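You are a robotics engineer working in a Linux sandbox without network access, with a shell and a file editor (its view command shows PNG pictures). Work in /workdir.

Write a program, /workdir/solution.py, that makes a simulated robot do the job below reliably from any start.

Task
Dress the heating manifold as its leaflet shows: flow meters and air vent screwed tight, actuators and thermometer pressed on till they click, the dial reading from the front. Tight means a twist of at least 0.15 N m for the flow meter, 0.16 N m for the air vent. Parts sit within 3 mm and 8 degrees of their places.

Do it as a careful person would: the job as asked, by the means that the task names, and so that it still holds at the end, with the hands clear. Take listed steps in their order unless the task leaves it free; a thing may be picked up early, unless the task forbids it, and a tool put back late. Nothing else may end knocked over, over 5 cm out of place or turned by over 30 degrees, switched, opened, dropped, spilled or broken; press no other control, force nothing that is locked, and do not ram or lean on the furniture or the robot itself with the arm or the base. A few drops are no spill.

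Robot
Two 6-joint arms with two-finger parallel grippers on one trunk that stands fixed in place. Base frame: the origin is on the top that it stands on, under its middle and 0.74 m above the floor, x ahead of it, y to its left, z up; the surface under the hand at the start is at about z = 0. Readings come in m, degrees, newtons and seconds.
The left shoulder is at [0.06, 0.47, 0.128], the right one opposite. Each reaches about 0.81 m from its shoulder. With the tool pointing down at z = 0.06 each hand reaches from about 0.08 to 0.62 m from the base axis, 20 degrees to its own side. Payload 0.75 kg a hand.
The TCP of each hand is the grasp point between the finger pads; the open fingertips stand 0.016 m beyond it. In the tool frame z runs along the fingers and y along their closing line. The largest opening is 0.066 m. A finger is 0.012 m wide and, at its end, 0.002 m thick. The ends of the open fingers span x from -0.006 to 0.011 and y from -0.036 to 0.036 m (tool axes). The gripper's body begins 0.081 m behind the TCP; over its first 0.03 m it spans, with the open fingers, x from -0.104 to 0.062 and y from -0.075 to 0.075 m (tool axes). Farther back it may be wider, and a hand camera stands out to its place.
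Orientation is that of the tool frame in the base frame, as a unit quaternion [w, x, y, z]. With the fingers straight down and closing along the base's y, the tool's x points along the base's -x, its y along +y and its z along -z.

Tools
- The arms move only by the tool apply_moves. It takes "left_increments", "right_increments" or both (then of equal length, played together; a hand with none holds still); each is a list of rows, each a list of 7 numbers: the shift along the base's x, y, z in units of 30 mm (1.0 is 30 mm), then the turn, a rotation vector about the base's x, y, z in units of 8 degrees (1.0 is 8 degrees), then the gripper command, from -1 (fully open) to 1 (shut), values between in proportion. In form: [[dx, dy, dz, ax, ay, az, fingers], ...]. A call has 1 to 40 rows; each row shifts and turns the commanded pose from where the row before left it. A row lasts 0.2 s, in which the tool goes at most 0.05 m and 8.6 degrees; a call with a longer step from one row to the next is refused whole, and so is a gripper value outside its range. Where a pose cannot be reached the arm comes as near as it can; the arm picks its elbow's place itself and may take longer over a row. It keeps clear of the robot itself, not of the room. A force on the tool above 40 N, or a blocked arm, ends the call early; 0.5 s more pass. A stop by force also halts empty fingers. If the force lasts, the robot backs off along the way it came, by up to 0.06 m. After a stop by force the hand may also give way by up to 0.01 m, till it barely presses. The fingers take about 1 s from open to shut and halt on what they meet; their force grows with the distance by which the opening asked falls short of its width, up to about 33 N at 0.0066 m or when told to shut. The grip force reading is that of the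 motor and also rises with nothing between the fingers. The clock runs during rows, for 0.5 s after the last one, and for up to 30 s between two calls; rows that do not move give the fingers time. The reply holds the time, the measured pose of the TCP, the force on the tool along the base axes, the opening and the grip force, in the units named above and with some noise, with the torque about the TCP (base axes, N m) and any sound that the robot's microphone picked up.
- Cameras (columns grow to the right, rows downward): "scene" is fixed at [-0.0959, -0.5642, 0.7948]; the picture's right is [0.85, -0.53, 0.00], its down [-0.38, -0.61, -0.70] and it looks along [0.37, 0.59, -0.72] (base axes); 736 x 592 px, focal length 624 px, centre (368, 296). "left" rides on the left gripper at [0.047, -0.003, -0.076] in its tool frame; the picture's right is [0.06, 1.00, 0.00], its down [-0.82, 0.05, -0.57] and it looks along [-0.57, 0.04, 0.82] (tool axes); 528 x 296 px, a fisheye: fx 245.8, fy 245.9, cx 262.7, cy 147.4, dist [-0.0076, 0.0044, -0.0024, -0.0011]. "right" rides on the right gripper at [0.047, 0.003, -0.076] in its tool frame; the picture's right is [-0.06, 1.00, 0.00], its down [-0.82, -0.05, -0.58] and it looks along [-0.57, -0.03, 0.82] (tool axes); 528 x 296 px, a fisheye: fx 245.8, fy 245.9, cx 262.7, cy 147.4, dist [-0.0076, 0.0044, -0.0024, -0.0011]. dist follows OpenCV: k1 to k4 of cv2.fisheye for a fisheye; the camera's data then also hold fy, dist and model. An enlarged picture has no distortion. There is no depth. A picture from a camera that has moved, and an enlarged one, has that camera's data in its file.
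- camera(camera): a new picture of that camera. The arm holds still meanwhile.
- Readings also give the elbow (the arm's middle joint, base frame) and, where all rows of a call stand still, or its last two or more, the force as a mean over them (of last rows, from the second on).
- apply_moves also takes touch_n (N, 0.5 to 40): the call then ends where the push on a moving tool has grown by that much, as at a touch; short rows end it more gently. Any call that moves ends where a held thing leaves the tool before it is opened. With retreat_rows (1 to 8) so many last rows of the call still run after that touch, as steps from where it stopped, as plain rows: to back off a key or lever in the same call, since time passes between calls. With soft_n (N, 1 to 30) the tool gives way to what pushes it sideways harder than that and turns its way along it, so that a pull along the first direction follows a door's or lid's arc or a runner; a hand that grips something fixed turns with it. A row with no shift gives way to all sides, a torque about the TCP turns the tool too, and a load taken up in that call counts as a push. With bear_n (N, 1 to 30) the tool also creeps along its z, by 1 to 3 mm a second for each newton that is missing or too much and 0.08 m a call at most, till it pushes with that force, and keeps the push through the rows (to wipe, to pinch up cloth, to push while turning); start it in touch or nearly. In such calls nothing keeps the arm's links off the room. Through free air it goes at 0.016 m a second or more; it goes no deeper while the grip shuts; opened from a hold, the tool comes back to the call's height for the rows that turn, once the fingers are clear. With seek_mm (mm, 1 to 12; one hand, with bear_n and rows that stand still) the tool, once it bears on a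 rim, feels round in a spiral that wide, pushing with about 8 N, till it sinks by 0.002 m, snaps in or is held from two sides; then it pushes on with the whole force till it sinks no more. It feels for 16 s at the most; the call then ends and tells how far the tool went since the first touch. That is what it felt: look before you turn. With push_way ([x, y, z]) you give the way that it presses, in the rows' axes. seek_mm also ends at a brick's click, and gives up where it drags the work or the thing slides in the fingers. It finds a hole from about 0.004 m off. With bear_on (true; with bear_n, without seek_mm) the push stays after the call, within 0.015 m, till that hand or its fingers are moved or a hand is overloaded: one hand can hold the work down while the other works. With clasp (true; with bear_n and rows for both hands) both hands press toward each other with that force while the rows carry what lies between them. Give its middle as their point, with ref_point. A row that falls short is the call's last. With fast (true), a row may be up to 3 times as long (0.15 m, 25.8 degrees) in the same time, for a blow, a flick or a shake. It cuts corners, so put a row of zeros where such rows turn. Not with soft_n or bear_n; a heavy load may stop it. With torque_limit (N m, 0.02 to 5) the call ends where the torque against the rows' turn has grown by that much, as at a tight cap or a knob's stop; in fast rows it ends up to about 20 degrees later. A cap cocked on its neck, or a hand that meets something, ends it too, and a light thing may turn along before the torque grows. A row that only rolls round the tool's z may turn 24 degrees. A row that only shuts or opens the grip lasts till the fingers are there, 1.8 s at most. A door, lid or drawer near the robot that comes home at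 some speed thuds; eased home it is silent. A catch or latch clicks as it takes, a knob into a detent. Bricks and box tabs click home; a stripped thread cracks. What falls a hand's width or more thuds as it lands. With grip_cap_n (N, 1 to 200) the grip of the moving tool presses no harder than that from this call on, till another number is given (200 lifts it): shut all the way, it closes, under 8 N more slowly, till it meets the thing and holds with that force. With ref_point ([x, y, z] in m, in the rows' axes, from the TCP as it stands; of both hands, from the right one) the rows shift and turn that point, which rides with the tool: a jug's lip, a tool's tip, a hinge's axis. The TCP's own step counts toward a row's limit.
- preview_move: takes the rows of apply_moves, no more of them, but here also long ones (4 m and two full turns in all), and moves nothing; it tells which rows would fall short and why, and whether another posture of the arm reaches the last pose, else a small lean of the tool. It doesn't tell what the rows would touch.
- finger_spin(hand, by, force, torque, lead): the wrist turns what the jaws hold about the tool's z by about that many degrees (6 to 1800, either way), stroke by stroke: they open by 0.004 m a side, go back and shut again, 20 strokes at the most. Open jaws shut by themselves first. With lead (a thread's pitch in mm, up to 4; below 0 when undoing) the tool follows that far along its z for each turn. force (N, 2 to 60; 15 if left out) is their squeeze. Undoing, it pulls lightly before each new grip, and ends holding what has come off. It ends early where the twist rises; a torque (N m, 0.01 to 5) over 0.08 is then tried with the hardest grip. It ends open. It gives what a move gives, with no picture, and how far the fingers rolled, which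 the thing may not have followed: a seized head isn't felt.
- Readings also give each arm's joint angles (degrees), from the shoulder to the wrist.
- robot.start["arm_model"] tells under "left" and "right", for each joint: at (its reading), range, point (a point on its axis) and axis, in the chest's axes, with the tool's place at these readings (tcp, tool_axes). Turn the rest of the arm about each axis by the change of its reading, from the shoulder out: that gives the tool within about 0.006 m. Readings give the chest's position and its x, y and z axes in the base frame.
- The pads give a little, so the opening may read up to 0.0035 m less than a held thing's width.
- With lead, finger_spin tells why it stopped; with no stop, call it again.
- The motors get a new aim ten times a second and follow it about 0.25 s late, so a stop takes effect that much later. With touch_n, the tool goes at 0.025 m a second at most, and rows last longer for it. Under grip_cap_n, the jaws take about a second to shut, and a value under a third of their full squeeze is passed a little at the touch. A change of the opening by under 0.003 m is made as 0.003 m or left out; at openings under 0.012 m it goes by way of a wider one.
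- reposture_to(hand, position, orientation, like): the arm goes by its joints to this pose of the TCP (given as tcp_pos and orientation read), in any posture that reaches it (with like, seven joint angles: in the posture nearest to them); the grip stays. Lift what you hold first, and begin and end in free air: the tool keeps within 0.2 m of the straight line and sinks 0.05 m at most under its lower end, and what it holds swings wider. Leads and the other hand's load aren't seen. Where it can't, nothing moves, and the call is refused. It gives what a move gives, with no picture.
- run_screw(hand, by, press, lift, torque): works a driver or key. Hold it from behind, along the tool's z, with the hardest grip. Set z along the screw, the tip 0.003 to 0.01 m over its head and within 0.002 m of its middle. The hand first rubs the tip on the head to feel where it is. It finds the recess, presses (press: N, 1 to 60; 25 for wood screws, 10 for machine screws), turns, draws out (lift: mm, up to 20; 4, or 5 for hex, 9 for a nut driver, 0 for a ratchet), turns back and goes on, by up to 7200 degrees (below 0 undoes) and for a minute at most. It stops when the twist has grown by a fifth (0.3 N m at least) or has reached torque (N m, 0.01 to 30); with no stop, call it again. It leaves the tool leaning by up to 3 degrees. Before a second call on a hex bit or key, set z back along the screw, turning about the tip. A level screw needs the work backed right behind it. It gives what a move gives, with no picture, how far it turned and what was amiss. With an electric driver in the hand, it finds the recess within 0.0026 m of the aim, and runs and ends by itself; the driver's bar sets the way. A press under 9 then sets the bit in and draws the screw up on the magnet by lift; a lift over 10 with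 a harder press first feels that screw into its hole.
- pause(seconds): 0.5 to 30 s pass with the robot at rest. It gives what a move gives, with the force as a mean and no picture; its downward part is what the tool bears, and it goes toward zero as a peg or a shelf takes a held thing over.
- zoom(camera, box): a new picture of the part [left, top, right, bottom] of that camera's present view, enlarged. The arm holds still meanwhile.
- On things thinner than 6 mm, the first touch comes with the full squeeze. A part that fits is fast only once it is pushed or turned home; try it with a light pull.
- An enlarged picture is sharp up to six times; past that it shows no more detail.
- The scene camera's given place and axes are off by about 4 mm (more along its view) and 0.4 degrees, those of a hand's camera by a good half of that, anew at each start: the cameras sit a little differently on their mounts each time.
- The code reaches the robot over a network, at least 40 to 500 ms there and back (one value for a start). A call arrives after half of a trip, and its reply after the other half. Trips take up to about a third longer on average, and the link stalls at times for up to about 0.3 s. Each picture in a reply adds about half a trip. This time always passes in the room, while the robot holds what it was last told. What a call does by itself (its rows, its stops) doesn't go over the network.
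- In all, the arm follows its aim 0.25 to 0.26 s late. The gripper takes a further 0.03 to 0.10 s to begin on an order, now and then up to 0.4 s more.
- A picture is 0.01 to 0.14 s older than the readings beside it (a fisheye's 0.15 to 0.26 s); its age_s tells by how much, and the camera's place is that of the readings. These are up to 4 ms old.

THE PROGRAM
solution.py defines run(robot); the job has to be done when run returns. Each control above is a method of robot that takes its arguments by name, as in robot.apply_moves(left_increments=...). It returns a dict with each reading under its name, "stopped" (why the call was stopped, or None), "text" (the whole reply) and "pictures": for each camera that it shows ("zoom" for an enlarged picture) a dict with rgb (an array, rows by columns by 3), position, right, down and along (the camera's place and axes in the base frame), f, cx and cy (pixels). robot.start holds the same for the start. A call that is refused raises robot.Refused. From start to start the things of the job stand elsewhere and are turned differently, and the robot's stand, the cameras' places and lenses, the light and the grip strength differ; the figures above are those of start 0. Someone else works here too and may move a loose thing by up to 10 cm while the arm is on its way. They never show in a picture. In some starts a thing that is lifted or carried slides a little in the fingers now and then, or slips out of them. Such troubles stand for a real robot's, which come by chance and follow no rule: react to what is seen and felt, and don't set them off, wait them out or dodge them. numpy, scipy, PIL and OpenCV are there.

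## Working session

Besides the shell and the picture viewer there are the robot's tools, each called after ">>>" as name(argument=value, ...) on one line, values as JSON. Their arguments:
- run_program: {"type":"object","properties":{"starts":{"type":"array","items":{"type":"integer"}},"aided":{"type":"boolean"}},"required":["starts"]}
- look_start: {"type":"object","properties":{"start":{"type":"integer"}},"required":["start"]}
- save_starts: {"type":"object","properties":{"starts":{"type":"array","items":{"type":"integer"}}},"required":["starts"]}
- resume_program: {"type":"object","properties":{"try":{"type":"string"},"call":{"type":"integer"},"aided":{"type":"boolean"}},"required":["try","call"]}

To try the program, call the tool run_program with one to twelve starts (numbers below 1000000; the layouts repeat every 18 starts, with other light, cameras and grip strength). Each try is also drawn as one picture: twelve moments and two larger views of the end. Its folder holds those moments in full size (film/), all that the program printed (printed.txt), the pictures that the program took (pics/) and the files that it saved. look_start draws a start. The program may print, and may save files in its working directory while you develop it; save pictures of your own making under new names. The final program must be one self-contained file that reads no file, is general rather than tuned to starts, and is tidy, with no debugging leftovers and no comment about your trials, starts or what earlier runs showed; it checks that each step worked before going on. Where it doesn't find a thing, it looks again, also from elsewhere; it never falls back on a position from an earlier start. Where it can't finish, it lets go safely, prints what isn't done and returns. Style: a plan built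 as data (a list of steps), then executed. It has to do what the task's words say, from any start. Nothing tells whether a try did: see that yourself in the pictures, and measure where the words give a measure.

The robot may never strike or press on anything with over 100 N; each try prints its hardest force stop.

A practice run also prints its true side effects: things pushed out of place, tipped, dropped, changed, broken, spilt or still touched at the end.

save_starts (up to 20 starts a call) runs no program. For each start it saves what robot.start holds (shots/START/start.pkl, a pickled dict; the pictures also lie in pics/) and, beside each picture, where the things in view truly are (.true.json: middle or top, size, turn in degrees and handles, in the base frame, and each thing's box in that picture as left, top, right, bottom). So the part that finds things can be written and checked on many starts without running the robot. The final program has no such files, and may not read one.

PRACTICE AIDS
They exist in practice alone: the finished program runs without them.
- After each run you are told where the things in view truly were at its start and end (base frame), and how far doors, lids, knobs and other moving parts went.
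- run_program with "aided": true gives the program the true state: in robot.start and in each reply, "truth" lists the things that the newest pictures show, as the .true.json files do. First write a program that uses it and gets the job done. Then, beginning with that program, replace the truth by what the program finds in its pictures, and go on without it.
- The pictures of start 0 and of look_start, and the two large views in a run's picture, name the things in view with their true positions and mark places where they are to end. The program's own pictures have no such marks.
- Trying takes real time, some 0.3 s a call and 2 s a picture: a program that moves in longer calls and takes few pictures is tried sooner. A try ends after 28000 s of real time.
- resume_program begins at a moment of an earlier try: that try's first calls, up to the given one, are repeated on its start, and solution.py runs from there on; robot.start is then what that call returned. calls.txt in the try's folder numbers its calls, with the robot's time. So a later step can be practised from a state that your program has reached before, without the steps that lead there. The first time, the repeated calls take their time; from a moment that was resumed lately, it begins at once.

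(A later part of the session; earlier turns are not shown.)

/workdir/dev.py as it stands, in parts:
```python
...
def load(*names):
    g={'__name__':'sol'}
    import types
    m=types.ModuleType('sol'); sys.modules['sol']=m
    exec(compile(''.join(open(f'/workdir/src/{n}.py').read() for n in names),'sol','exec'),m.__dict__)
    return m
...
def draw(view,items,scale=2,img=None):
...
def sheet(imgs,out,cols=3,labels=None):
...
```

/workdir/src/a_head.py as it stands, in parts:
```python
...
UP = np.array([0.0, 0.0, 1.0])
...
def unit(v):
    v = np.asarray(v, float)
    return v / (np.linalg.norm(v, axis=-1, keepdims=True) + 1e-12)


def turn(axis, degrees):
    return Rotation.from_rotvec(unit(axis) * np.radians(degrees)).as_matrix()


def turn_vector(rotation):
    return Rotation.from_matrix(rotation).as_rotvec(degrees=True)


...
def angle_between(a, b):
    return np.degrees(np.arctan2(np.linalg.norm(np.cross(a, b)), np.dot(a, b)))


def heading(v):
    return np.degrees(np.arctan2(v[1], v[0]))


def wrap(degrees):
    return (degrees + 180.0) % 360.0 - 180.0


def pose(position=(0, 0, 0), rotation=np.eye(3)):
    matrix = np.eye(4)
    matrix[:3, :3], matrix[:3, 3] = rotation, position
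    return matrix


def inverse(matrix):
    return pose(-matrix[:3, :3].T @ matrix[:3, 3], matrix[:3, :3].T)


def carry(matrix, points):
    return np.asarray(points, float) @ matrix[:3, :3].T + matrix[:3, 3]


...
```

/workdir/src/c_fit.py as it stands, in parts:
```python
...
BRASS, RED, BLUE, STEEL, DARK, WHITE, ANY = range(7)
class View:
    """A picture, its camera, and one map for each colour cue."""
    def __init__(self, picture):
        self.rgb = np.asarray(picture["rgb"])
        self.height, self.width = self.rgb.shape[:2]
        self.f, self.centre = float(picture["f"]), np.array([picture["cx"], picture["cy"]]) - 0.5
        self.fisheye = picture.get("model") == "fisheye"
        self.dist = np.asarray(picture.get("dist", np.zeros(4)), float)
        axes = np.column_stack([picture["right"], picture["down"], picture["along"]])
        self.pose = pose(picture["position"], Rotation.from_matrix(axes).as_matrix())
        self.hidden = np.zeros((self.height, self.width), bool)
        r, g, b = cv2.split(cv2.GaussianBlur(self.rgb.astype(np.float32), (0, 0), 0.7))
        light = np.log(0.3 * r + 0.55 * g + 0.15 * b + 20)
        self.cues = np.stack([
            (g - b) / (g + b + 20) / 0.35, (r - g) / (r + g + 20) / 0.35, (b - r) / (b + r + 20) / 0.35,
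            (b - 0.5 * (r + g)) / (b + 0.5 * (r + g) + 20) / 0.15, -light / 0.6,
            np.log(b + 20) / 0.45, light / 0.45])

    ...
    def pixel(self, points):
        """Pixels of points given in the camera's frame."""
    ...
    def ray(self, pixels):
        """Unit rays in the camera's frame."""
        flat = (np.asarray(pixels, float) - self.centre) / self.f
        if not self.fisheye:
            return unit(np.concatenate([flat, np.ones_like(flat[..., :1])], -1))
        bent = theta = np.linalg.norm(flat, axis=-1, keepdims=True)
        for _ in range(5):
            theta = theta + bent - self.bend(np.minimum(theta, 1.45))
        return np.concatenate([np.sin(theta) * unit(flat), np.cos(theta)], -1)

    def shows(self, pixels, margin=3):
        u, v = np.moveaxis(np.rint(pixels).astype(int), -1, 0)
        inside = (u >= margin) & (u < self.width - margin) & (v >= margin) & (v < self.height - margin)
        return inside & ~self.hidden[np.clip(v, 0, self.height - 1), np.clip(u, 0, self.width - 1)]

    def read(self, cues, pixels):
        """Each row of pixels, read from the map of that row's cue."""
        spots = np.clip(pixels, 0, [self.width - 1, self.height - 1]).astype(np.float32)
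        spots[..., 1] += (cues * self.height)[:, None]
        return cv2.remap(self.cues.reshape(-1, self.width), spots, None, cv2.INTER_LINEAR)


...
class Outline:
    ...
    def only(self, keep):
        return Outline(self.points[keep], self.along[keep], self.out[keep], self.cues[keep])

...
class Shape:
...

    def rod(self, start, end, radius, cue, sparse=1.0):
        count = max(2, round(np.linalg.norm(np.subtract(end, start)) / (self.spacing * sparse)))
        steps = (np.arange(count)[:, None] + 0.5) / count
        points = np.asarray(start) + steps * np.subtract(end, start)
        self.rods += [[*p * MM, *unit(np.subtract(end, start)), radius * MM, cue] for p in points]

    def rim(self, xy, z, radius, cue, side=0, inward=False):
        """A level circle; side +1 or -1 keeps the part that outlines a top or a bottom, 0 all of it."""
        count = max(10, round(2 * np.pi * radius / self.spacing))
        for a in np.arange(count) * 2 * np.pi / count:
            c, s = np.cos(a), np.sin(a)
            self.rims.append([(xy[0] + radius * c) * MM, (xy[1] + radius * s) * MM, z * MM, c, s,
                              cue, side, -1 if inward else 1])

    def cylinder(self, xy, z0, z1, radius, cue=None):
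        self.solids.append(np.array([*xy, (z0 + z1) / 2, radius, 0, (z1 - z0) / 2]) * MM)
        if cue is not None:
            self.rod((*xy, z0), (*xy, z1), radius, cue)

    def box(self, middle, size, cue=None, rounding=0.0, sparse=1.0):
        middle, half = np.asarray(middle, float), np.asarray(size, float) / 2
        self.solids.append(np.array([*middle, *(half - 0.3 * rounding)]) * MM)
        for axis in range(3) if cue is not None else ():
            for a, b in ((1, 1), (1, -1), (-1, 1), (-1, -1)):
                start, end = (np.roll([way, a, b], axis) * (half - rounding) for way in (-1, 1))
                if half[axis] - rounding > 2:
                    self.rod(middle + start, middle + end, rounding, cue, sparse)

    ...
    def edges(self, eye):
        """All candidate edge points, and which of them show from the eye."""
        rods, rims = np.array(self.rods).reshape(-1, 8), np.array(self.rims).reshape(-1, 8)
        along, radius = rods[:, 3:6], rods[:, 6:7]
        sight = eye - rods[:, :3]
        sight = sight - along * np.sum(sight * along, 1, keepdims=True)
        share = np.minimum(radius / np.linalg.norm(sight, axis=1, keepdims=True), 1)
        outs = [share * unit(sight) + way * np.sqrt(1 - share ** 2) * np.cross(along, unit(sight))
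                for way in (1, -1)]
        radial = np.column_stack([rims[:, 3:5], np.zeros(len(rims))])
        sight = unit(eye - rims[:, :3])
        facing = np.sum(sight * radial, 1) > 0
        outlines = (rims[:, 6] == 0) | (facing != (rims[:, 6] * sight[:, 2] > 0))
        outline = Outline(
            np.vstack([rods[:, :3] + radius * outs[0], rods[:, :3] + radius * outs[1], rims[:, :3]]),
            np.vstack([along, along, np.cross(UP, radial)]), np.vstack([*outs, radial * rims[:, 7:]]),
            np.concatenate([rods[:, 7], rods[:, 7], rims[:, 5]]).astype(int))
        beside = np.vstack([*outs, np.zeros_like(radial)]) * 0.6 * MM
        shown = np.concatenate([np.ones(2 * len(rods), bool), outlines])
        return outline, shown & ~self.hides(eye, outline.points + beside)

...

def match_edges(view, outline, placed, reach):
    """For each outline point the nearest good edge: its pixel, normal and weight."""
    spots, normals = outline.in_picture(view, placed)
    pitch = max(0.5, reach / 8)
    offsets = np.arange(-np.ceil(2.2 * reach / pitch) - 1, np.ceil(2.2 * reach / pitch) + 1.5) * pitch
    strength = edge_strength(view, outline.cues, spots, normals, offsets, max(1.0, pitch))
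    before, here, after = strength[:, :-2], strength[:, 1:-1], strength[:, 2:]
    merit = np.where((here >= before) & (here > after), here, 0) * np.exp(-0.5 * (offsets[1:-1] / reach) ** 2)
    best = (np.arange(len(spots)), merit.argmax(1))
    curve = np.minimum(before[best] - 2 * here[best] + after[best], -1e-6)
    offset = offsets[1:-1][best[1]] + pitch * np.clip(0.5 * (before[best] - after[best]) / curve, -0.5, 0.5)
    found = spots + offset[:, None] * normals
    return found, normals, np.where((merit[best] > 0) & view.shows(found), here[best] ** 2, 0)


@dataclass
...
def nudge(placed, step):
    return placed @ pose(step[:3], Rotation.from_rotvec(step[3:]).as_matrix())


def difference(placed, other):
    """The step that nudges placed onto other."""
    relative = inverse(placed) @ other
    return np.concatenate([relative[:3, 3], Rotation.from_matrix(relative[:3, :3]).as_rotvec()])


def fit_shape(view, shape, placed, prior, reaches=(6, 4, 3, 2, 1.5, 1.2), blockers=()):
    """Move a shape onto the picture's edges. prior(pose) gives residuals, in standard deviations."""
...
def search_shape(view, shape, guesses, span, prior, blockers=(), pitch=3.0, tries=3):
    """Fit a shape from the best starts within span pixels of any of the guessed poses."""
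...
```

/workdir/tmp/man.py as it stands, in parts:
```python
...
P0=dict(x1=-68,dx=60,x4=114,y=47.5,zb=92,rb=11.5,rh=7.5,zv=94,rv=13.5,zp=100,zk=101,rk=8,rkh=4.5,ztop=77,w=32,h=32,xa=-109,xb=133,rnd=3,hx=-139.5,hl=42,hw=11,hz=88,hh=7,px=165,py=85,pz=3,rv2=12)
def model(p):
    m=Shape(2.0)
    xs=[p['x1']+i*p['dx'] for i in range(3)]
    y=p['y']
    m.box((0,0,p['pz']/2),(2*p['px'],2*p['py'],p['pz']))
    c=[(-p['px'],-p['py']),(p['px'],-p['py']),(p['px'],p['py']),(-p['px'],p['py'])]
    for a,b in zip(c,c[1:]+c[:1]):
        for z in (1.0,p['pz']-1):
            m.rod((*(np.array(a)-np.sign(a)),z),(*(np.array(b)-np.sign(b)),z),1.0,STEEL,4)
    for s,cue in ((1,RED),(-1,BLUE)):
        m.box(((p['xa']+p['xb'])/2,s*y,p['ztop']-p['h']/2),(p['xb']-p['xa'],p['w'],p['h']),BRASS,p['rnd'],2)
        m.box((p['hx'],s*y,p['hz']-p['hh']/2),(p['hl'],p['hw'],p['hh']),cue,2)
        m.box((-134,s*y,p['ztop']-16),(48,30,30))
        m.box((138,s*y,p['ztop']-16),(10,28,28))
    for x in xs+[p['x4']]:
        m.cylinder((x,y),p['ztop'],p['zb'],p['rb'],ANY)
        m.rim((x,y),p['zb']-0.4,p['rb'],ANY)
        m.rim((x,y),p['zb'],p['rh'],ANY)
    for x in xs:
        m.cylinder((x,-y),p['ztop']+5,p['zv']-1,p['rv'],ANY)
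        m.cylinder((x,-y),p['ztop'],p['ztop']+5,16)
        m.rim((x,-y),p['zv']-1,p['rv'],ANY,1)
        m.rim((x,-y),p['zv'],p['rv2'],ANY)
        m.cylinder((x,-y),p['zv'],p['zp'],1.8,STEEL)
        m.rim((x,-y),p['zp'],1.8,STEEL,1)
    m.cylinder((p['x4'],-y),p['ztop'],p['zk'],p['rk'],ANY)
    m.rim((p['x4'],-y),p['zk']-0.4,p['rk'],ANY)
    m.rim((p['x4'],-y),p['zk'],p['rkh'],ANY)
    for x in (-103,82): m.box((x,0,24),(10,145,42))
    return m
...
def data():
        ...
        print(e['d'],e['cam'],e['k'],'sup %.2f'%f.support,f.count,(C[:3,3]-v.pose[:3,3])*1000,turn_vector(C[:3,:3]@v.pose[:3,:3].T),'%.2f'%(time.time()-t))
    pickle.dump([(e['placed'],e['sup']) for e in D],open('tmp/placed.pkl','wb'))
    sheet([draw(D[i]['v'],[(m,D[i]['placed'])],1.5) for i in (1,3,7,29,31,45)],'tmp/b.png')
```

View /workdir/tmp/b.png

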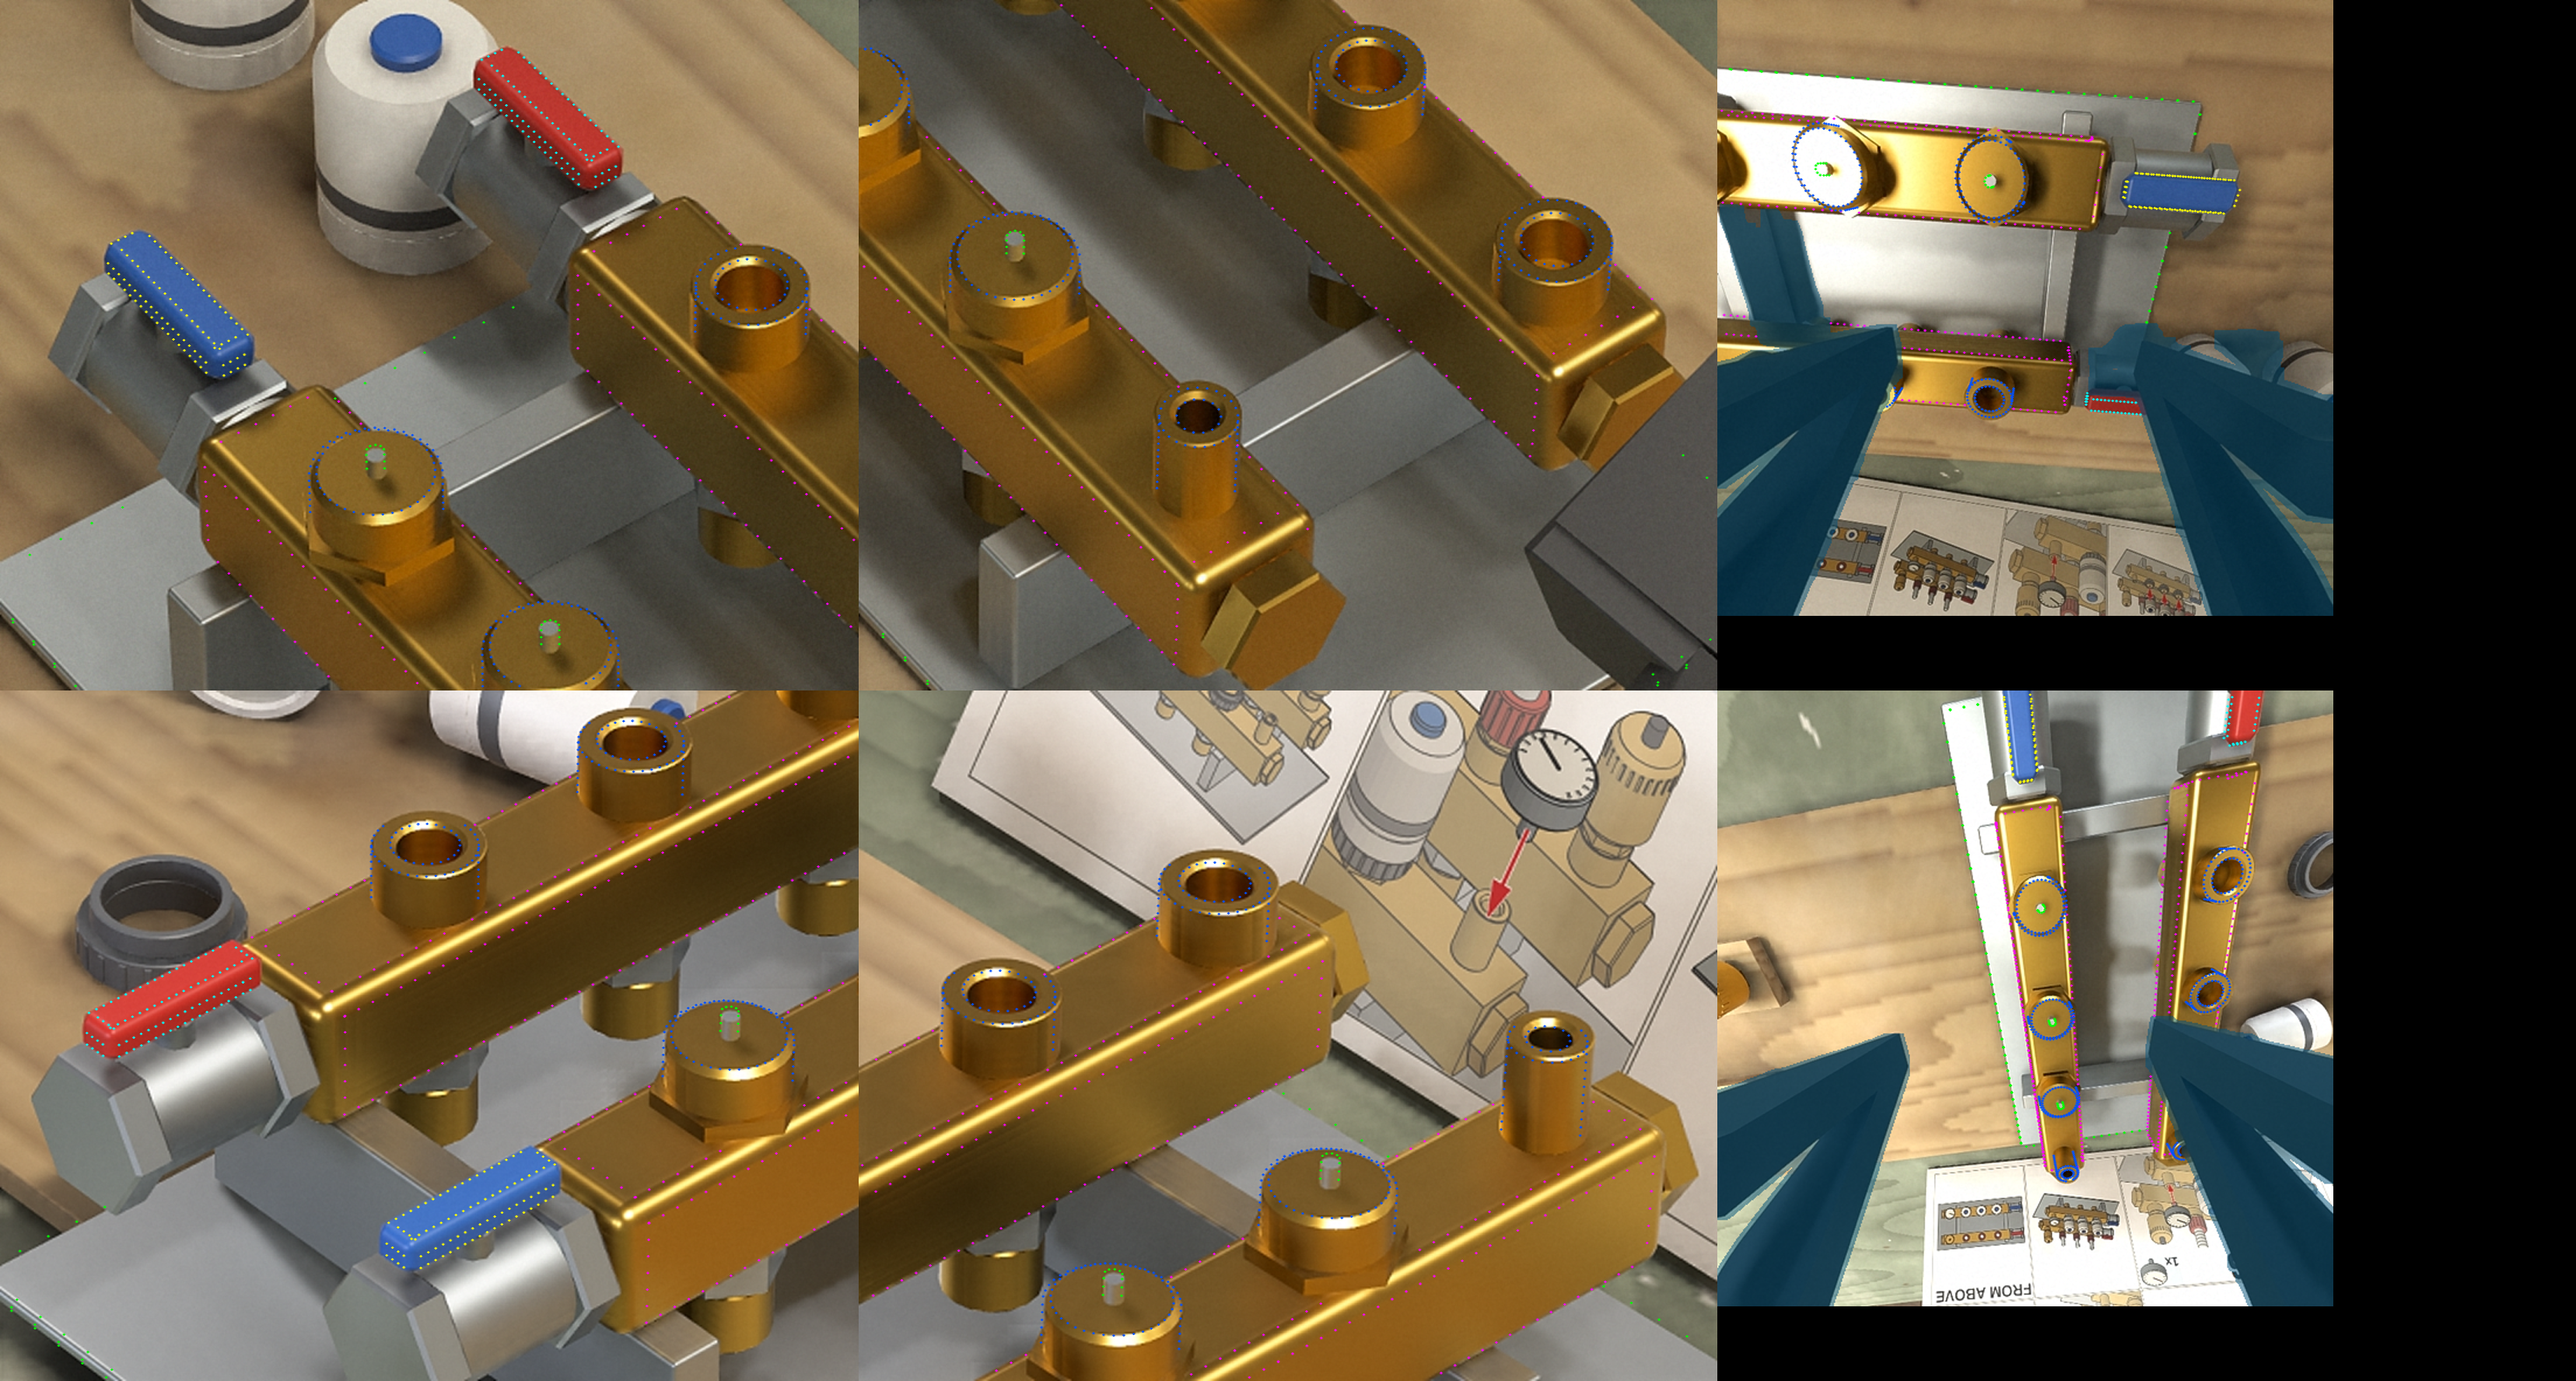

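```bash
cd /workdir; python3 - <<'EOF'
s=open('src/c_fit.py').read()
s=s.replace('''    def rod(self, start, end, radius, cue, sparse=1.0):
''','''    def rod(self, start, end, radius, cue, sparse=1.0, corner=(0, 0, 0)):
        """The two flanks of a round bar; as a box's edge it only outlines on the side of its corner."""
''')
s=s.replace("*unit(np.subtract(end, start)), radius * MM, cue] for p in points]","*unit(np.subtract(end, start)), radius * MM, cue, *corner] for p in points]")
s=s.replace("self.rod(middle + start, middle + end, rounding, cue, sparse)","self.rod(middle + start, middle + end, rounding, cue, sparse, np.roll([0, a, b], axis))")
s=s.replace("np.array(self.rods).reshape(-1, 8)","np.array(self.rods).reshape(-1, 11)")
s=s.replace('''        beside = np.vstack([*outs, np.zeros_like(radial)]) * 0.6 * MM
        shown = np.concatenate([np.ones(2 * len(rods), bool), outlines])
''','''        beside = np.vstack([*outs, np.zeros_like(radial)]) * 0.6 * MM
        shown = np.concatenate([(out * rods[:, 8:] >= 0).all(1) for out in outs] + [outlines])
''')
open('src/c_fit.py','w').write(s)
s=open('tmp/man.py').read()
a=s.index("    m.box((0,0,p['pz']/2)"); b=s.index("    for s,cue in")
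s=s[:a]+"    m.box((0,0,p['pz']/2),(2*p['px'],2*p['py'],p['pz']),STEEL,0.3,2)\n"+s[b:]
s=s.replace("m.cylinder((x,y),p['ztop'],p['zb'],p['rb'],ANY)\n        m.rim((x,y),p['zb']-0.4,p['rb'],ANY)","rb=p['rb'] if x<100 else p['rb4']\n        m.cylinder((x,y),p['ztop'],p['zb'],rb,ANY)\n        m.rim((x,y),p['zb']-0.3,rb,ANY)").replace("rv2=12)","rv2=12,rb4=12.3,rp=1.8)").replace("1.8,STEEL","p['rp'],STEEL")
open('tmp/man.py','w').write(s)
EOF
cat > tmp/cal.py <<'EOF'
import sys; sys.path.insert(0,'/workdir/tmp')
from man import *
D=data()
for e,(pl,sup) in zip(D,pickle.load(open('tmp/placed.pkl','rb'))): e['placed']=pl; e['sup']=sup
D=[e for e in D if e['k']=='zoom' and e['sup']>0.35]
P=dict(P0); P.update(zv=93.5,zp=99,xa=-111,xb=132)
keys=[k for k in P if k not in('px','pz')]
for it in range(7):
    m=model(P); ms=[model({**P,k:P[k]+1e-4}) for k in keys]
    H=np.eye(len(keys))*0.5; g=np.zeros(len(keys)); sups=[]
    reach=[3,3,2,2,1.5,1.2,1.2][it]
    for e in D:
        v=e['v']; g0=inverse(v.pose)@e['T']
        f=fit_shape(v,m,e['placed'],lambda at: difference(g0,at)/[.03,.03,.03,.1,.1,.1],(reach,reach)); e['placed']=pl=f.placed; sups.append(f.support)
        eye=inverse(pl)[:3,3]
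        o,sh=m.edges(eye); pts=carry(pl,o.points); sh&=(pts[:,2]>0.01)&v.shows(v.pixel(pts)); oo=o.only(sh)
        rr=reach*(1.5 if e['cam']=='scene' else 1)
        found,n,w=match_edges(v,oo,pl,rr)
        res=lambda pl,p: np.sum((v.pixel(carry(pl,p))-found)*n,1)
        r=res(pl,oo.points)
        A=np.column_stack([(res(nudge(pl,d),oo.points)-r)/1e-5 for d in np.eye(6)*1e-5])
        cols=[]
        for mm in ms:
            o2,_=mm.edges(eye)
            cols.append((res(pl,o2.points[sh])-r)/1e-4 if len(o2.points)==len(sh) else 0*r)
        B=np.column_stack(cols); w=w/(1+(r/(0.5*rr))**2)
        AA=np.linalg.inv(A.T@(w[:,None]*A)+np.eye(6)*100); AB=A.T@(w[:,None]*B)
        H+=B.T@(w[:,None]*B)-AB.T@AA@AB; g+=B.T@(w*r)-AB.T@AA@(A.T@(w*r))
    st=-np.linalg.solve(H,g)
    for k,s in zip(keys,st): P[k]+=1.3*s
    print(it,np.mean(sups).round(3),{k:round(float(x),2) for k,x in P.items()} if it in (3,6) else '')
m=model(P)
pickle.dump(P,open('tmp/P.pkl','wb'))
sheet([draw(D[i]['v'],[(m,D[i]['placed'])],1.2) for i in (3,5,19,26)],'tmp/b.png',2)
EOF
time python3 tmp/cal.py
```

```text
0 0.908 
1 0.914 
2 0.878 
3 0.89 {'x1': -64.95, 'dx': 60.29, 'x4': 118.85, 'y': 47.66, 'zb': 89.83, 'rb': 12.39, 'rh': 7.73, 'zv': 91.74, 'rv': 13.35, 'zp': 96.87, 'zk': 98.95, 'rk': 8.68, 'rkh': 4.29, 'ztop': 75.71, 'w': 32.7, 'h': 33.22, 'xa': -109.68, 'xb': 140.01, 'rnd': 4.01, 'hx': -137.36, 'hl': 42.97, 'hw': 11.2, 'hz': 86.76, 'hh': 7.83, 'px': 165.0, 'py': 86.97, 'pz': 3.0, 'rv2': 12.05, 'rb4': 12.34, 'rp': 2.13}
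4 0.848 
5 0.807 
6 0.807 {'x1': -64.92, 'dx': 60.27, 'x4': 118.83, 'y': 47.67, 'zb': 89.97, 'rb': 12.43, 'rh': 7.95, 'zv': 91.9, 'rv': 13.39, 'zp': 96.99, 'zk': 99.12, 'rk': 8.74, 'rkh': 4.26, 'ztop': 75.65, 'w': 32.72, 'h': 32.97, 'xa': -109.65, 'xb': 139.9, 'rnd': 3.81, 'hx': -137.34, 'hl': 43.05, 'hw': 11.18, 'hz': 86.84, 'hh': 7.82, 'px': 165.0, 'py': 87.13, 'pz': 3.0, 'rv2': 12.03, 'rb4': 12.4, 'rp': 2.15}
real	2m35.281s
user	2m34.580s
sys	0m0.809s
```

View /workdir/tmp/b.png

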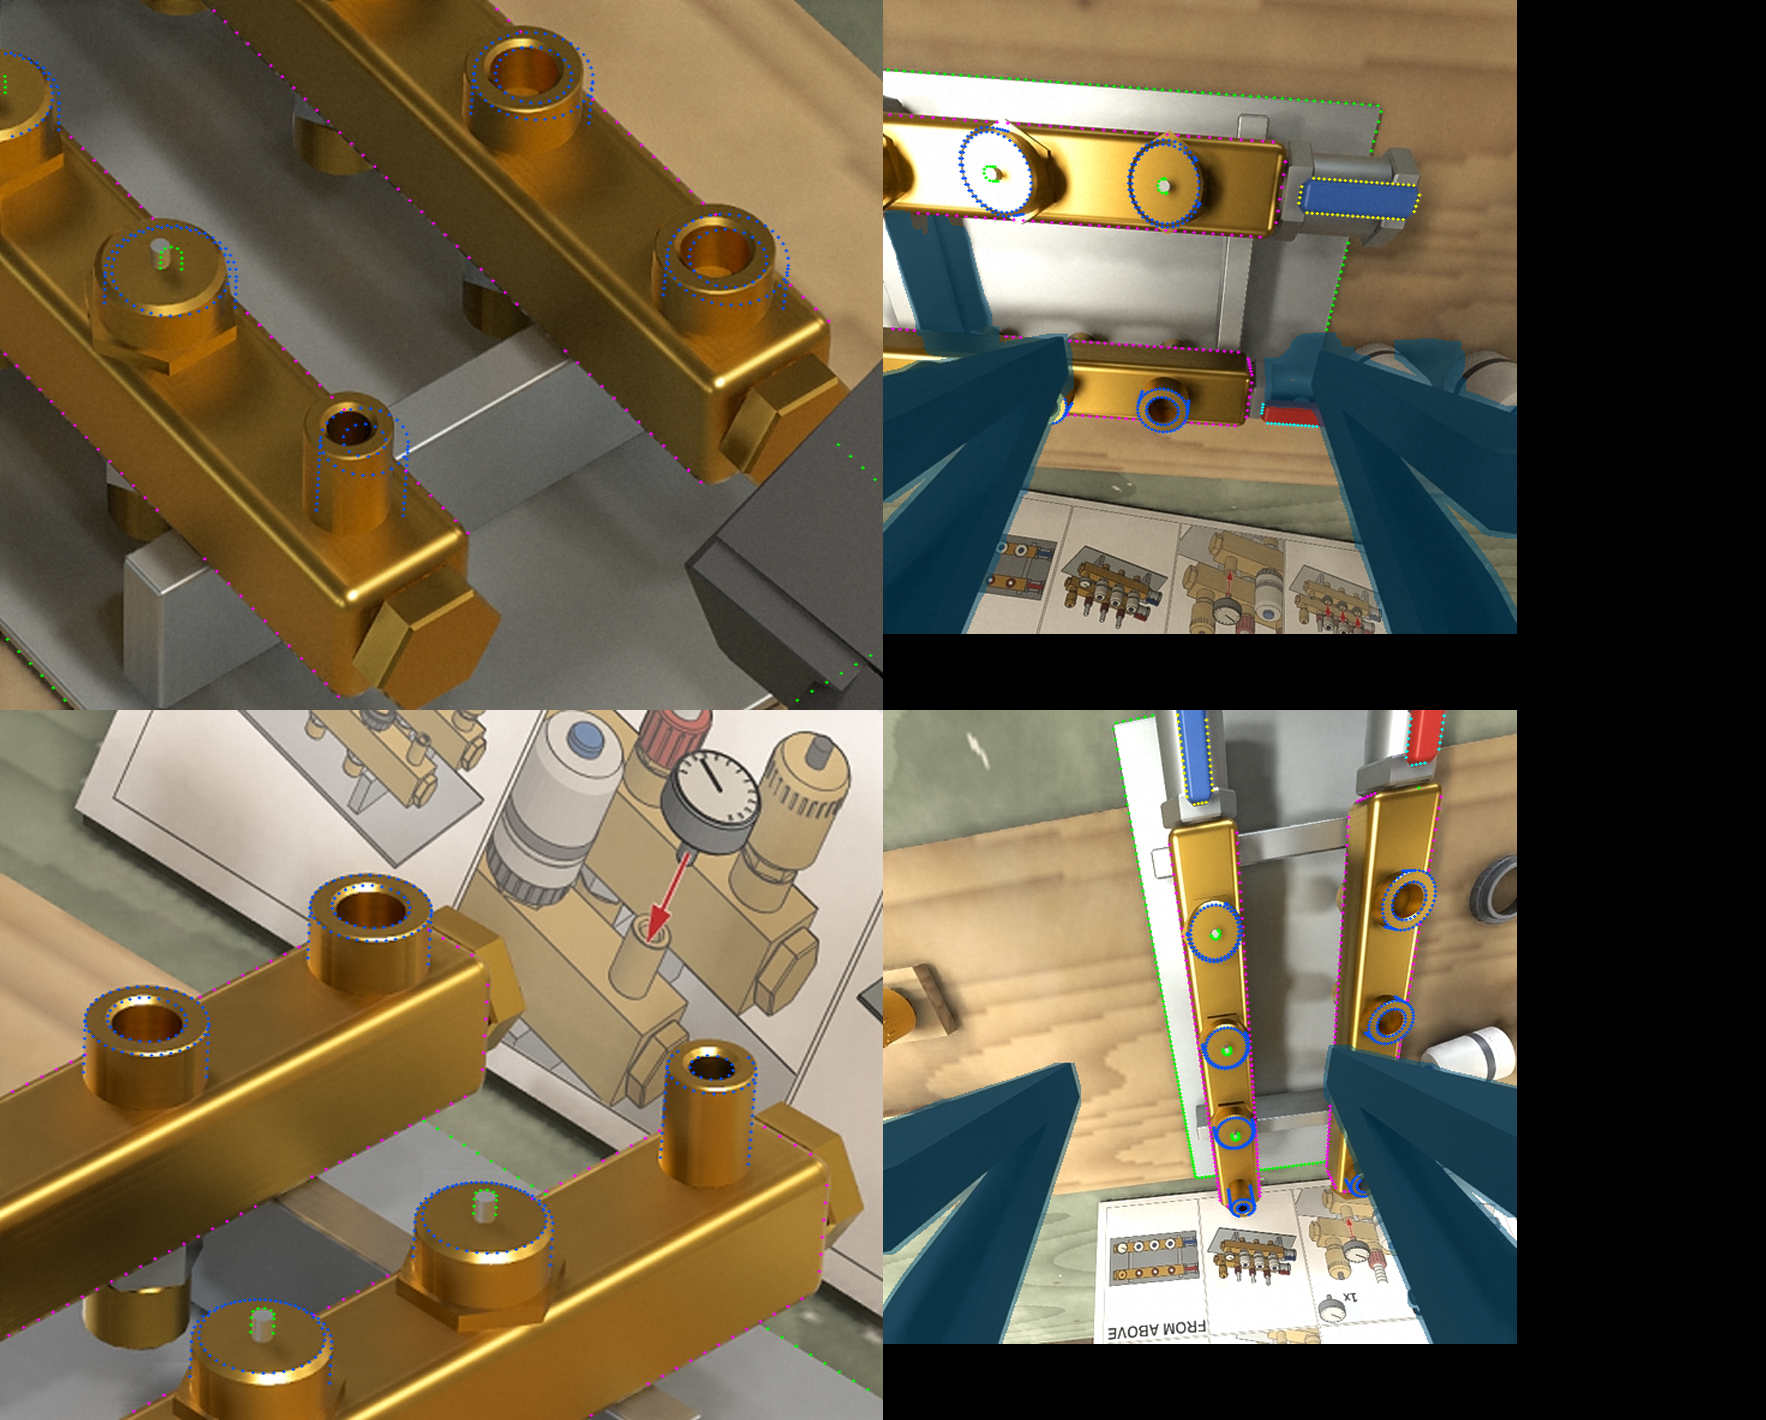

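```bash
cd /workdir; python3 - <<'EOF'
s=open('src/c_fit.py').read()
s=s.replace('''        r, g, b = cv2.split(cv2.GaussianBlur(self.rgb.astype(np.float32), (0, 0), 0.7))
''','''        self.colour = cv2.GaussianBlur(self.rgb.astype(np.float32), (0, 0), 0.7)
        r, g, b = cv2.split(self.colour)
''')
s=s.replace('''    found = spots + offset[:, None] * normals
    return''','''    found = spots + offset[:, None] * normals
    if reach <= 2:
        found = centre_on_edges(view, found, normals)
    return''')
s=s.replace('''def match_edges(''','''def centre_on_edges(view, spots, normals):
    """Move points to where the colour itself changes fastest; the cues put an edge toward its darker side."""
    offsets = np.arange(-2.5, 2.6, 0.5)
    line = (spots[:, None] + offsets[None, :, None] * normals[:, None]).astype(np.float32)
    colours = cv2.remap(view.colour, line, None, cv2.INTER_LINEAR, borderMode=cv2.BORDER_REPLICATE)
    change = np.sum((colours[:, 2:] - colours[:, :-2]) ** 2, -1)
    weights = change ** 2 * np.exp(-0.5 * (offsets[1:-1] / 1.5) ** 2) + 1e-6
    return spots + normals * (weights @ offsets[1:-1] / weights.sum(1))[:, None]


def match_edges(''')
open('src/c_fit.py','w').write(s)
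s=open('tmp/cal.py').read()
s=s.replace("P=dict(P0); P.update(zv=93.5,zp=99,xa=-111,xb=132)","""P=pickle.load(open('tmp/P.pkl','rb'))
for k in P: P[k]*=60/60.27
P.update(dx=60,px=165,py=85,pz=3)
for e in D:
    v=e['v']; g0=inverse(v.pose)@e['T']
    e['placed']=search_shape(v,model(P),[e['placed']],20,lambda at: difference(g0,at)/[.03,.03,.03,.1,.1,.1],pitch=2,tries=2).placed""")
s=s.replace("not in('px','pz')","not in('dx','pz')").replace("range(7)","range(5)").replace("[3,3,2,2,1.5,1.2,1.2]","[2,2,1.5,1.2,1.2]").replace("it in (3,6)","it in (2,4)")
s+="\npickle.dump([(e['d'],e['cam'],e['placed']) for e in D],open('tmp/placed2.pkl','wb'))\n"
open('tmp/cal.py','w').write(s)
EOF
time python3 tmp/cal.py
```

```text
0 0.898 
1 0.91 
2 0.867 {'x1': -64.72, 'dx': 60.0, 'x4': 118.21, 'y': 47.46, 'zb': 90.11, 'rb': 12.36, 'rh': 8.11, 'zv': 91.96, 'rv': 13.26, 'zp': 97.16, 'zk': 99.19, 'rk': 8.77, 'rkh': 4.37, 'ztop': 75.66, 'w': 32.97, 'h': 32.74, 'xa': -109.13, 'xb': 139.36, 'rnd': 4.07, 'hx': -136.7, 'hl': 43.05, 'hw': 11.36, 'hz': 86.78, 'hh': 7.58, 'px': 164.18, 'py': 86.13, 'pz': 3.0, 'rv2': 11.99, 'rb4': 12.3, 'rp': 1.98}
3 0.825 
4 0.832 {'x1': -64.74, 'dx': 60.0, 'x4': 118.22, 'y': 47.47, 'zb': 89.96, 'rb': 12.36, 'rh': 8.2, 'zv': 91.9, 'rv': 13.28, 'zp': 96.98, 'zk': 99.11, 'rk': 8.8, 'rkh': 4.44, 'ztop': 75.31, 'w': 32.97, 'h': 32.63, 'xa': -109.12, 'xb': 139.54, 'rnd': 3.53, 'hx': -136.75, 'hl': 43.33, 'hw': 11.41, 'hz': 86.56, 'hh': 7.42, 'px': 164.02, 'py': 86.23, 'pz': 3.0, 'rv2': 12.0, 'rb4': 12.34, 'rp': 1.95}
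real	2m6.534s
user	2m5.640s
sys	0m0.988s
```

```bash
cd /workdir
cat > src/b_kin.py <<'EOF'
# ---------------------------------------------------------------- kinematics

UPPER_ARM, UPPER_BEND, FOREARM, HAND = 0.3059, 11.31, 0.3, 0.2
AXIS_Y = np.array([0.0, 1.0, 0.0])
DOWN = np.diag([-1.0, 1.0, -1.0])
JOINT_LOW = np.array([-172.0, -100.0, 14.0, -172.0, -100.0, -172.0])
JOINT_HIGH = np.array([172.0, 68.0, 172.0, 172.0, 123.0, 172.0])


def forward(shoulder, joints):
    """Tool pose for the joints: waist, shoulder, elbow, forearm roll, wrist pitch and tool roll."""
    waist, lift, elbow, twist, pitch, roll = joints
    upper, fore = np.radians([lift + UPPER_BEND, lift + elbow])
    reach = [UPPER_ARM * np.sin(upper) + FOREARM * np.sin(fore), 0, UPPER_ARM * np.cos(upper) + FOREARM * np.cos(fore)]
    rotation = (Rotation.from_euler("ZY", [waist, lift + elbow], degrees=True)
                * Rotation.from_euler("ZYZ", [twist, pitch, roll], degrees=True)).as_matrix()
    return pose(shoulder + turn(UP, waist) @ reach + HAND * rotation[:, 2], rotation)


def backward(shoulder, tool, near=np.zeros(6)):
    """Joints for a tool pose, the roll nearest to near's; None where the arm is too short."""
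    wrist = tool[:3, 3] - HAND * tool[:3, 2] - shoulder
    span = np.linalg.norm(wrist)
    if not 0.1 < span < UPPER_ARM + FOREARM - 1e-5:
        return None
    bend = np.arccos((span ** 2 - UPPER_ARM ** 2 - FOREARM ** 2) / (2 * UPPER_ARM * FOREARM))
    upper = (np.arctan2(np.hypot(*wrist[:2]), wrist[2])
             - np.arctan2(FOREARM * np.sin(bend), UPPER_ARM + FOREARM * np.cos(bend)))
    waist, lift, elbow = heading(wrist), np.degrees(upper) - UPPER_BEND, np.degrees(bend) + UPPER_BEND
    rest = Rotation.from_euler("ZY", [waist, lift + elbow], degrees=True).as_matrix().T @ tool[:3, :3]
    twist, roll = heading(rest[:, 2]), heading([-rest[2, 0], rest[2, 1]])
    pitch = angle_between(rest[:, 2], UP)
    return np.array([waist, lift, elbow, twist, pitch, near[5] + wrap(roll - near[5])])


EOF
cat > tmp/err.py <<'EOF'
import sys; sys.path.insert(0,'/workdir/tmp')
from man import *
S=load('a_head','b_kin'); forward=S.forward; backward=S.backward
from scipy.optimize import least_squares
D=data()
for e,(pl,sup) in zip(D,pickle.load(open('tmp/placed.pkl','rb'))): e['placed']=pl; e['sup']=sup
P=pickle.load(open('tmp/P.pkl','rb')); m=model(P)
D=[e for e in D if e['cam']!='scene']
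out=[]
for e in D:
    v=e['v']; g0=inverse(v.pose)@e['T']; r=e['r']; h=e['cam']
    f=search_shape(v,m,[e['placed']],10,lambda at: difference(g0,at)/[.03,.03,.03,.1,.1,.1],pitch=2,tries=2)
    sg=-1 if h=='left' else 1
    q=np.array(r[h+'_joint angles'])[[0,1,3,4,5,6]]*[sg,1,1,sg,1,sg]
    sh=np.array([0.06,-sg*0.47,0.128]); Q=r[h+'_orientation']
    tool=pose(r[h+'_tcp_pos'],Rotation.from_quat([*Q[1:],Q[0]]).as_matrix())
    F=forward(sh,q); mount=inverse(tool)@v.pose
    true=e['T']@inverse(f.placed)@inverse(mount); A=turn(UP,q[0])
    if e['k']=='zoom': print(e['d'][-7:],h,q,'fk',(F[:3,3]-tool[:3,3])*1000,'sup %.2f'%f.support,'err(arm frame)',A.T@(true[:3,3]-tool[:3,3])*1000,A.T@turn_vector(true[:3,:3]@tool[:3,:3].T))
    else: print(' '*104,A.T@(true[:3,3]-tool[:3,3])*1000,A.T@turn_vector(true[:3,:3]@tool[:3,:3].T))
    out.append(dict(d=e['d'],h=h,k=e['k'],q=backward(sh,tool,q),sh=sh,mount=mount,placed=f.placed,T=e['T'],info=f.information))
pickle.dump(out,open('tmp/errs.pkl','wb'))
EOF
python3 tmp/err.py | sed 's/  */ /g' | paste - - | awk -F'\t' '{print $2, " | fish", $1}'
```

```text
Traceback (most recent call last):
  File "/workdir/tmp/err.py", line 14, in <module>
    q=np.array(r[h+'_joint angles'])[[0,1,3,4,5,6]]*[sg,1,1,sg,1,sg]
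               ~^^^^^^^^^^^^^^^^^^^
KeyError: 'left_joint angles'
```

```bash
cd /workdir; python3 - <<'EOF'
s=open('tmp/err.py').read()
a=s.index("    q=np.array(r[h"); b=s.index("    true=e['T']")
s=s[:a]+'''    st=pickle.load(open('shots/%s/start.pkl'%e['d'].split('start')[1],'rb')); Q=st[h+'_orientation']
    t0=pose(st[h+'_tcp_pos'],Rotation.from_quat([*Q[1:],Q[0]]).as_matrix()); mount=inverse(t0)@View(st['pictures'][h]).pose
    sh=np.array([0.06,-sg*0.47,0.128]); tool=v.pose@inverse(mount); q=backward(sh,tool)
    F=forward(sh,np.array(st[h+'_joint angles'])[[0,1,3,4,5,6]]*[sg,1,1,sg,1,sg])
    if e is D[0] or e is D[12]: print('FK',(F[:3,3]-t0[:3,3])*1000,mount,file=sys.stderr)
'''+s[b:]
s=s.replace("'fk',(F[:3,3]-tool[:3,3])*1000,","").replace("h,q,","h,q.round(),")
open('tmp/err.py','w').write(s)
EOF
python3 tmp/err.py | sed 's/  */ /g' | paste - - | awk -F'\t' '{print $2, " | fish", $1}'
```

```text
start12 left [-61. 24. 55. 0. 101. -61.] sup 0.91 err(arm frame) [-4.67 -6.02 -4.59] [-3. -0.24 -0.66]  | fish  [-4.63 -5.94 -4.14] [-2.97 -0.15 -0.65]
start12 left [-56. 24. 64. 0. 92. -56.] sup 0.90 err(arm frame) [-5.07 -4.61 -3.89] [-3.17 -0.24 -0.04]  | fish  [-4.93 -4.17 -3.4 ] [-3.34 -0.09 -0.1 ]
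start12 left [-59. 17. 70. -0. 94. -9.] sup 0.86 err(arm frame) [-4.74 -4.63 -4.14] [-3.21 -0.29 -0.12]  | fish  [-4.68 -4.57 -3.79] [-3.14 -0.29 -0.05]
start12 left [ -59. 16. 71. 1. 94. -109.] sup 0.93 err(arm frame) [-3.92 -7.22 -4.14] [-3.08 -0.1 -0.11]  | fish  [-4.8 -7.46 -3.9 ] [-3.01 -0.32 -0.14]
start12 left [-63. 23. 56. -1. 102. 36.] sup 0.86 err(arm frame) [-3.21 -4.15 -4.77] [-3.1 -0.17 -0.66]  | fish  [-2.8 -4.61 -4.85] [-2.97 -0.2 -0.57]
start12 left [-55. 47. 16. -10. 127. -19.] sup 0.89 err(arm frame) [-4.1 -1.08 -2.6 ] [-3.2 -0.39 -1.4 ]  | fish  [-3.85 -1.25 -0.68] [-3.14 -0.71 -1.66]
start12 right [ 61. 22. 58. 0. 100. 61.] sup 0.87 err(arm frame) [-1.7 8.48 -3. ] [ 2.7 -1.07 -0.17]  | fish  [-1.38 8.44 -2.68] [ 2.7 -1.03 -0.16]
start12 right [56. 21. 67. 0. 91. 56.] sup 0.88 err(arm frame) [-1.25 8.57 -3. ] [ 2.71 -0.91 -0.55]  | fish  [-0.95 8.42 -2.56] [ 2.82 -0.86 -0.52]
start12 right [58. 15. 73. 1. 93. 8.] sup 0.85 err(arm frame) [-4.1 9. -3. ] [ 2.76 -1.02 -0.52]  | fish  [-3.89 9.45 -2.56] [ 2.69 -1. -0.49]
start12 right [ 59. 14. 74. -1. 93. 109.] sup 0.86 err(arm frame) [ 0.09 6.82 -3.66] [ 2.85 -1.03 -0.55]  | fish  [ 0.11 6.7 -3.9 ] [ 2.79 -1.08 -0.59]
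start12 right [ 63. 20. 60. 1. 101. -37.] sup 0.87 err(arm frame) [-5.96 6.78 -2.86] [ 2.74 -1.16 -0.21]  | fish  [-6.18 7.07 -1.97] [ 2.46 -1.16 -0.44]
start12 right [ 52. 45. 21. 13. 125. 32.] sup 0.83 err(arm frame) [-4.39 7.19 -0.89] [ 2.63 -0.98 0.21]  | fish  [-4.64 7.53 0.14] [ 2.55 -1.06 0.22]
_start3 left [-59. 15. 67. 0. 97. -59.] sup 0.71 err(arm frame) [10.2 2.19 -4.04] [ 3.96 3.25 -0.37]  | fish  [ 9.77 2.06 -2.79] [ 3.73 3.29 -0.15]
_start3 left [-53. 16. 75. 0. 88. -53.] sup 0.67 err(arm frame) [ 6.91 0.74 -4.43] [ 4.92 2.69 -0.97]  | fish  [ 6.62 1.53 -1.39] [ 4.06 3.07 -0.64]
_start3 left [-55. 9. 81. -1. 90. -5.] sup 0.75 err(arm frame) [ 5.89 4.7 -7.24] [ 3.07 1.17 -0.66]  | fish  [ 6.43 4.6 -5.04] [ 3.43 1.63 -0.72]
_start3 left [ -56. 9. 81. 1. 91. -106.] sup 0.68 err(arm frame) [ 8.6 0.55 -3.82] [ 4.28 3.34 -0.83]  | fish  [ 6.79 -0.02 0.07] [ 3.61 3.06 -0.48]
_start3 left [-61. 13. 70. -1. 97. 39.] sup 0.60 err(arm frame) [10.44 1. -2.25] [ 4.46 2.65 -0.37]  | fish  [ 9.32 0.85 -2.24] [ 4.58 2.23 -0.26]
_start3 left [-47. 41. 30. -17. 121. -54.] sup 0.67 err(arm frame) [ 7.53 -3.15 -7.19] [4.34 3.04 0.11]  | fish  [ 8.38 -2.86 -5.88] [4.25 3.35 0.12]
_start3 right [ 63. 34. 38. -0. 109. 63.] sup 0.85 err(arm frame) [-3.22 0.53 -4.56] [ 2.05 -0.85 -4.71]  | fish  [-3.17 0.28 -4.93] [ 2.03 -1.01 -4.66]
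_start3 right [58. 32. 52. -0. 97. 58.] sup 0.77 err(arm frame) [-2.96 0.31 -4.55] [ 2.01 -0.93 -5.17]  | fish  [-2.97 0.32 -4.93] [ 1.91 -1.13 -5.14]
_start3 right [61. 24. 60. 0. 98. 11.] sup 0.89 err(arm frame) [-2.3 -0.04 -4.62] [ 1.88 -1.04 -5.22]  | fish  [-1.95 -0.12 -4.72] [ 1.93 -1.09 -5.16]
_start3 right [ 61. 23. 61. -1. 97. 111.] sup 0.85 err(arm frame) [-2.39 2.13 -4.95] [ 2.36 -0.73 -5.18]  | fish  [-2.76 2.1 -4.85] [ 2.44 -0.9 -5.23]
_start3 right [ 65. 31. 41. 1. 108. -34.] sup 0.91 err(arm frame) [-1.05 -0.69 -4.57] [ 1.97 -1.29 -4.78]  | fish  [-1.3 -0.65 -4.38] [ 2.04 -1.37 -4.8 ]FK [ 0.5  -0.36 -0.56] [[ 0.06 -0.82 -0.57  0.05]
 [ 1.    0.05  0.03 -0.  ]
 [ 0.   -0.57  0.82 -0.08]
 [ 0.    0.    0.    1.  ]]
FK [-0.03  0.07 -0.04] [[-0.06 -0.82 -0.57  0.05]
 [ 1.   -0.05 -0.04  0.  ]
 [ 0.   -0.58  0.82 -0.08]
 [ 0.    0.    0.    1.  ]]
Traceback (most recent call last):
  File "/workdir/tmp/err.py", line 19, in <module>
    true=e['T']@inverse(f.placed)@inverse(mount); A=turn(UP,q[0])
                                                            ~^^^
TypeError: 'NoneType' object is not subscriptable
```

```bash
cd /workdir
cat > src/t2.py <<'EOF'
import pickle
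def run(robot):
    rng=np.random.default_rng(1); r=robot.start; log=[]
    def rd(r,h):
        Q=r[h+'_orientation']; return pose(r[h+'_tcp_pos'],Rotation.from_quat([*Q[1:],Q[0]]).as_matrix())
    SG={'left':-1,'right':1}; SH={h:np.array([0.06,-SG[h]*0.47,0.128]) for h in SG}
    cmd={h:rd(r,h) for h in SG}
    def go(T,n,still=1):
        nonlocal r
        rows={}
        for h in SG:
            d=(T[h][:3,3]-cmd[h][:3,3])/n/0.03; w=turn_vector(T[h][:3,:3]@cmd[h][:3,:3].T)/n/8
            rows[h+'_increments']=[[float(x) for x in (*d,*w,-1)]]*n+[[0,0,0,0,0,0,-1]]*still
            cmd[h]=T[h]
        r=robot.apply_moves(**rows)
        log.append((dict(cmd),{k:v for k,v in r.items() if k not in('pictures','text')},n))
    for k in range(8):
        T={}
        for h in SG:
            a=np.radians(rng.uniform(0,40))*SG[h]; d=rng.uniform(0.25,0.53)
            T[h]=pose([0.06+d*np.cos(a)*0.85,SH[h][1]+d*np.sin(a),rng.uniform(0.16,0.2)],turn(UP,rng.uniform(-30,30))@DOWN)
        go(T,12)
        for j in range(10):
            T2={}
            for h in SG:
                q=backward(SH[h],T[h]); T2[h]=forward(SH[h],q+rng.normal(size=6)*[0.5,0.9,0.9,1,1,1.5])
            go(T2,3)
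    pickle.dump(log,open('log.pkl','wb'))
EOF
cat src/a_head.py src/b_kin.py src/t2.py > solution.py
```

```text
(no output)
```

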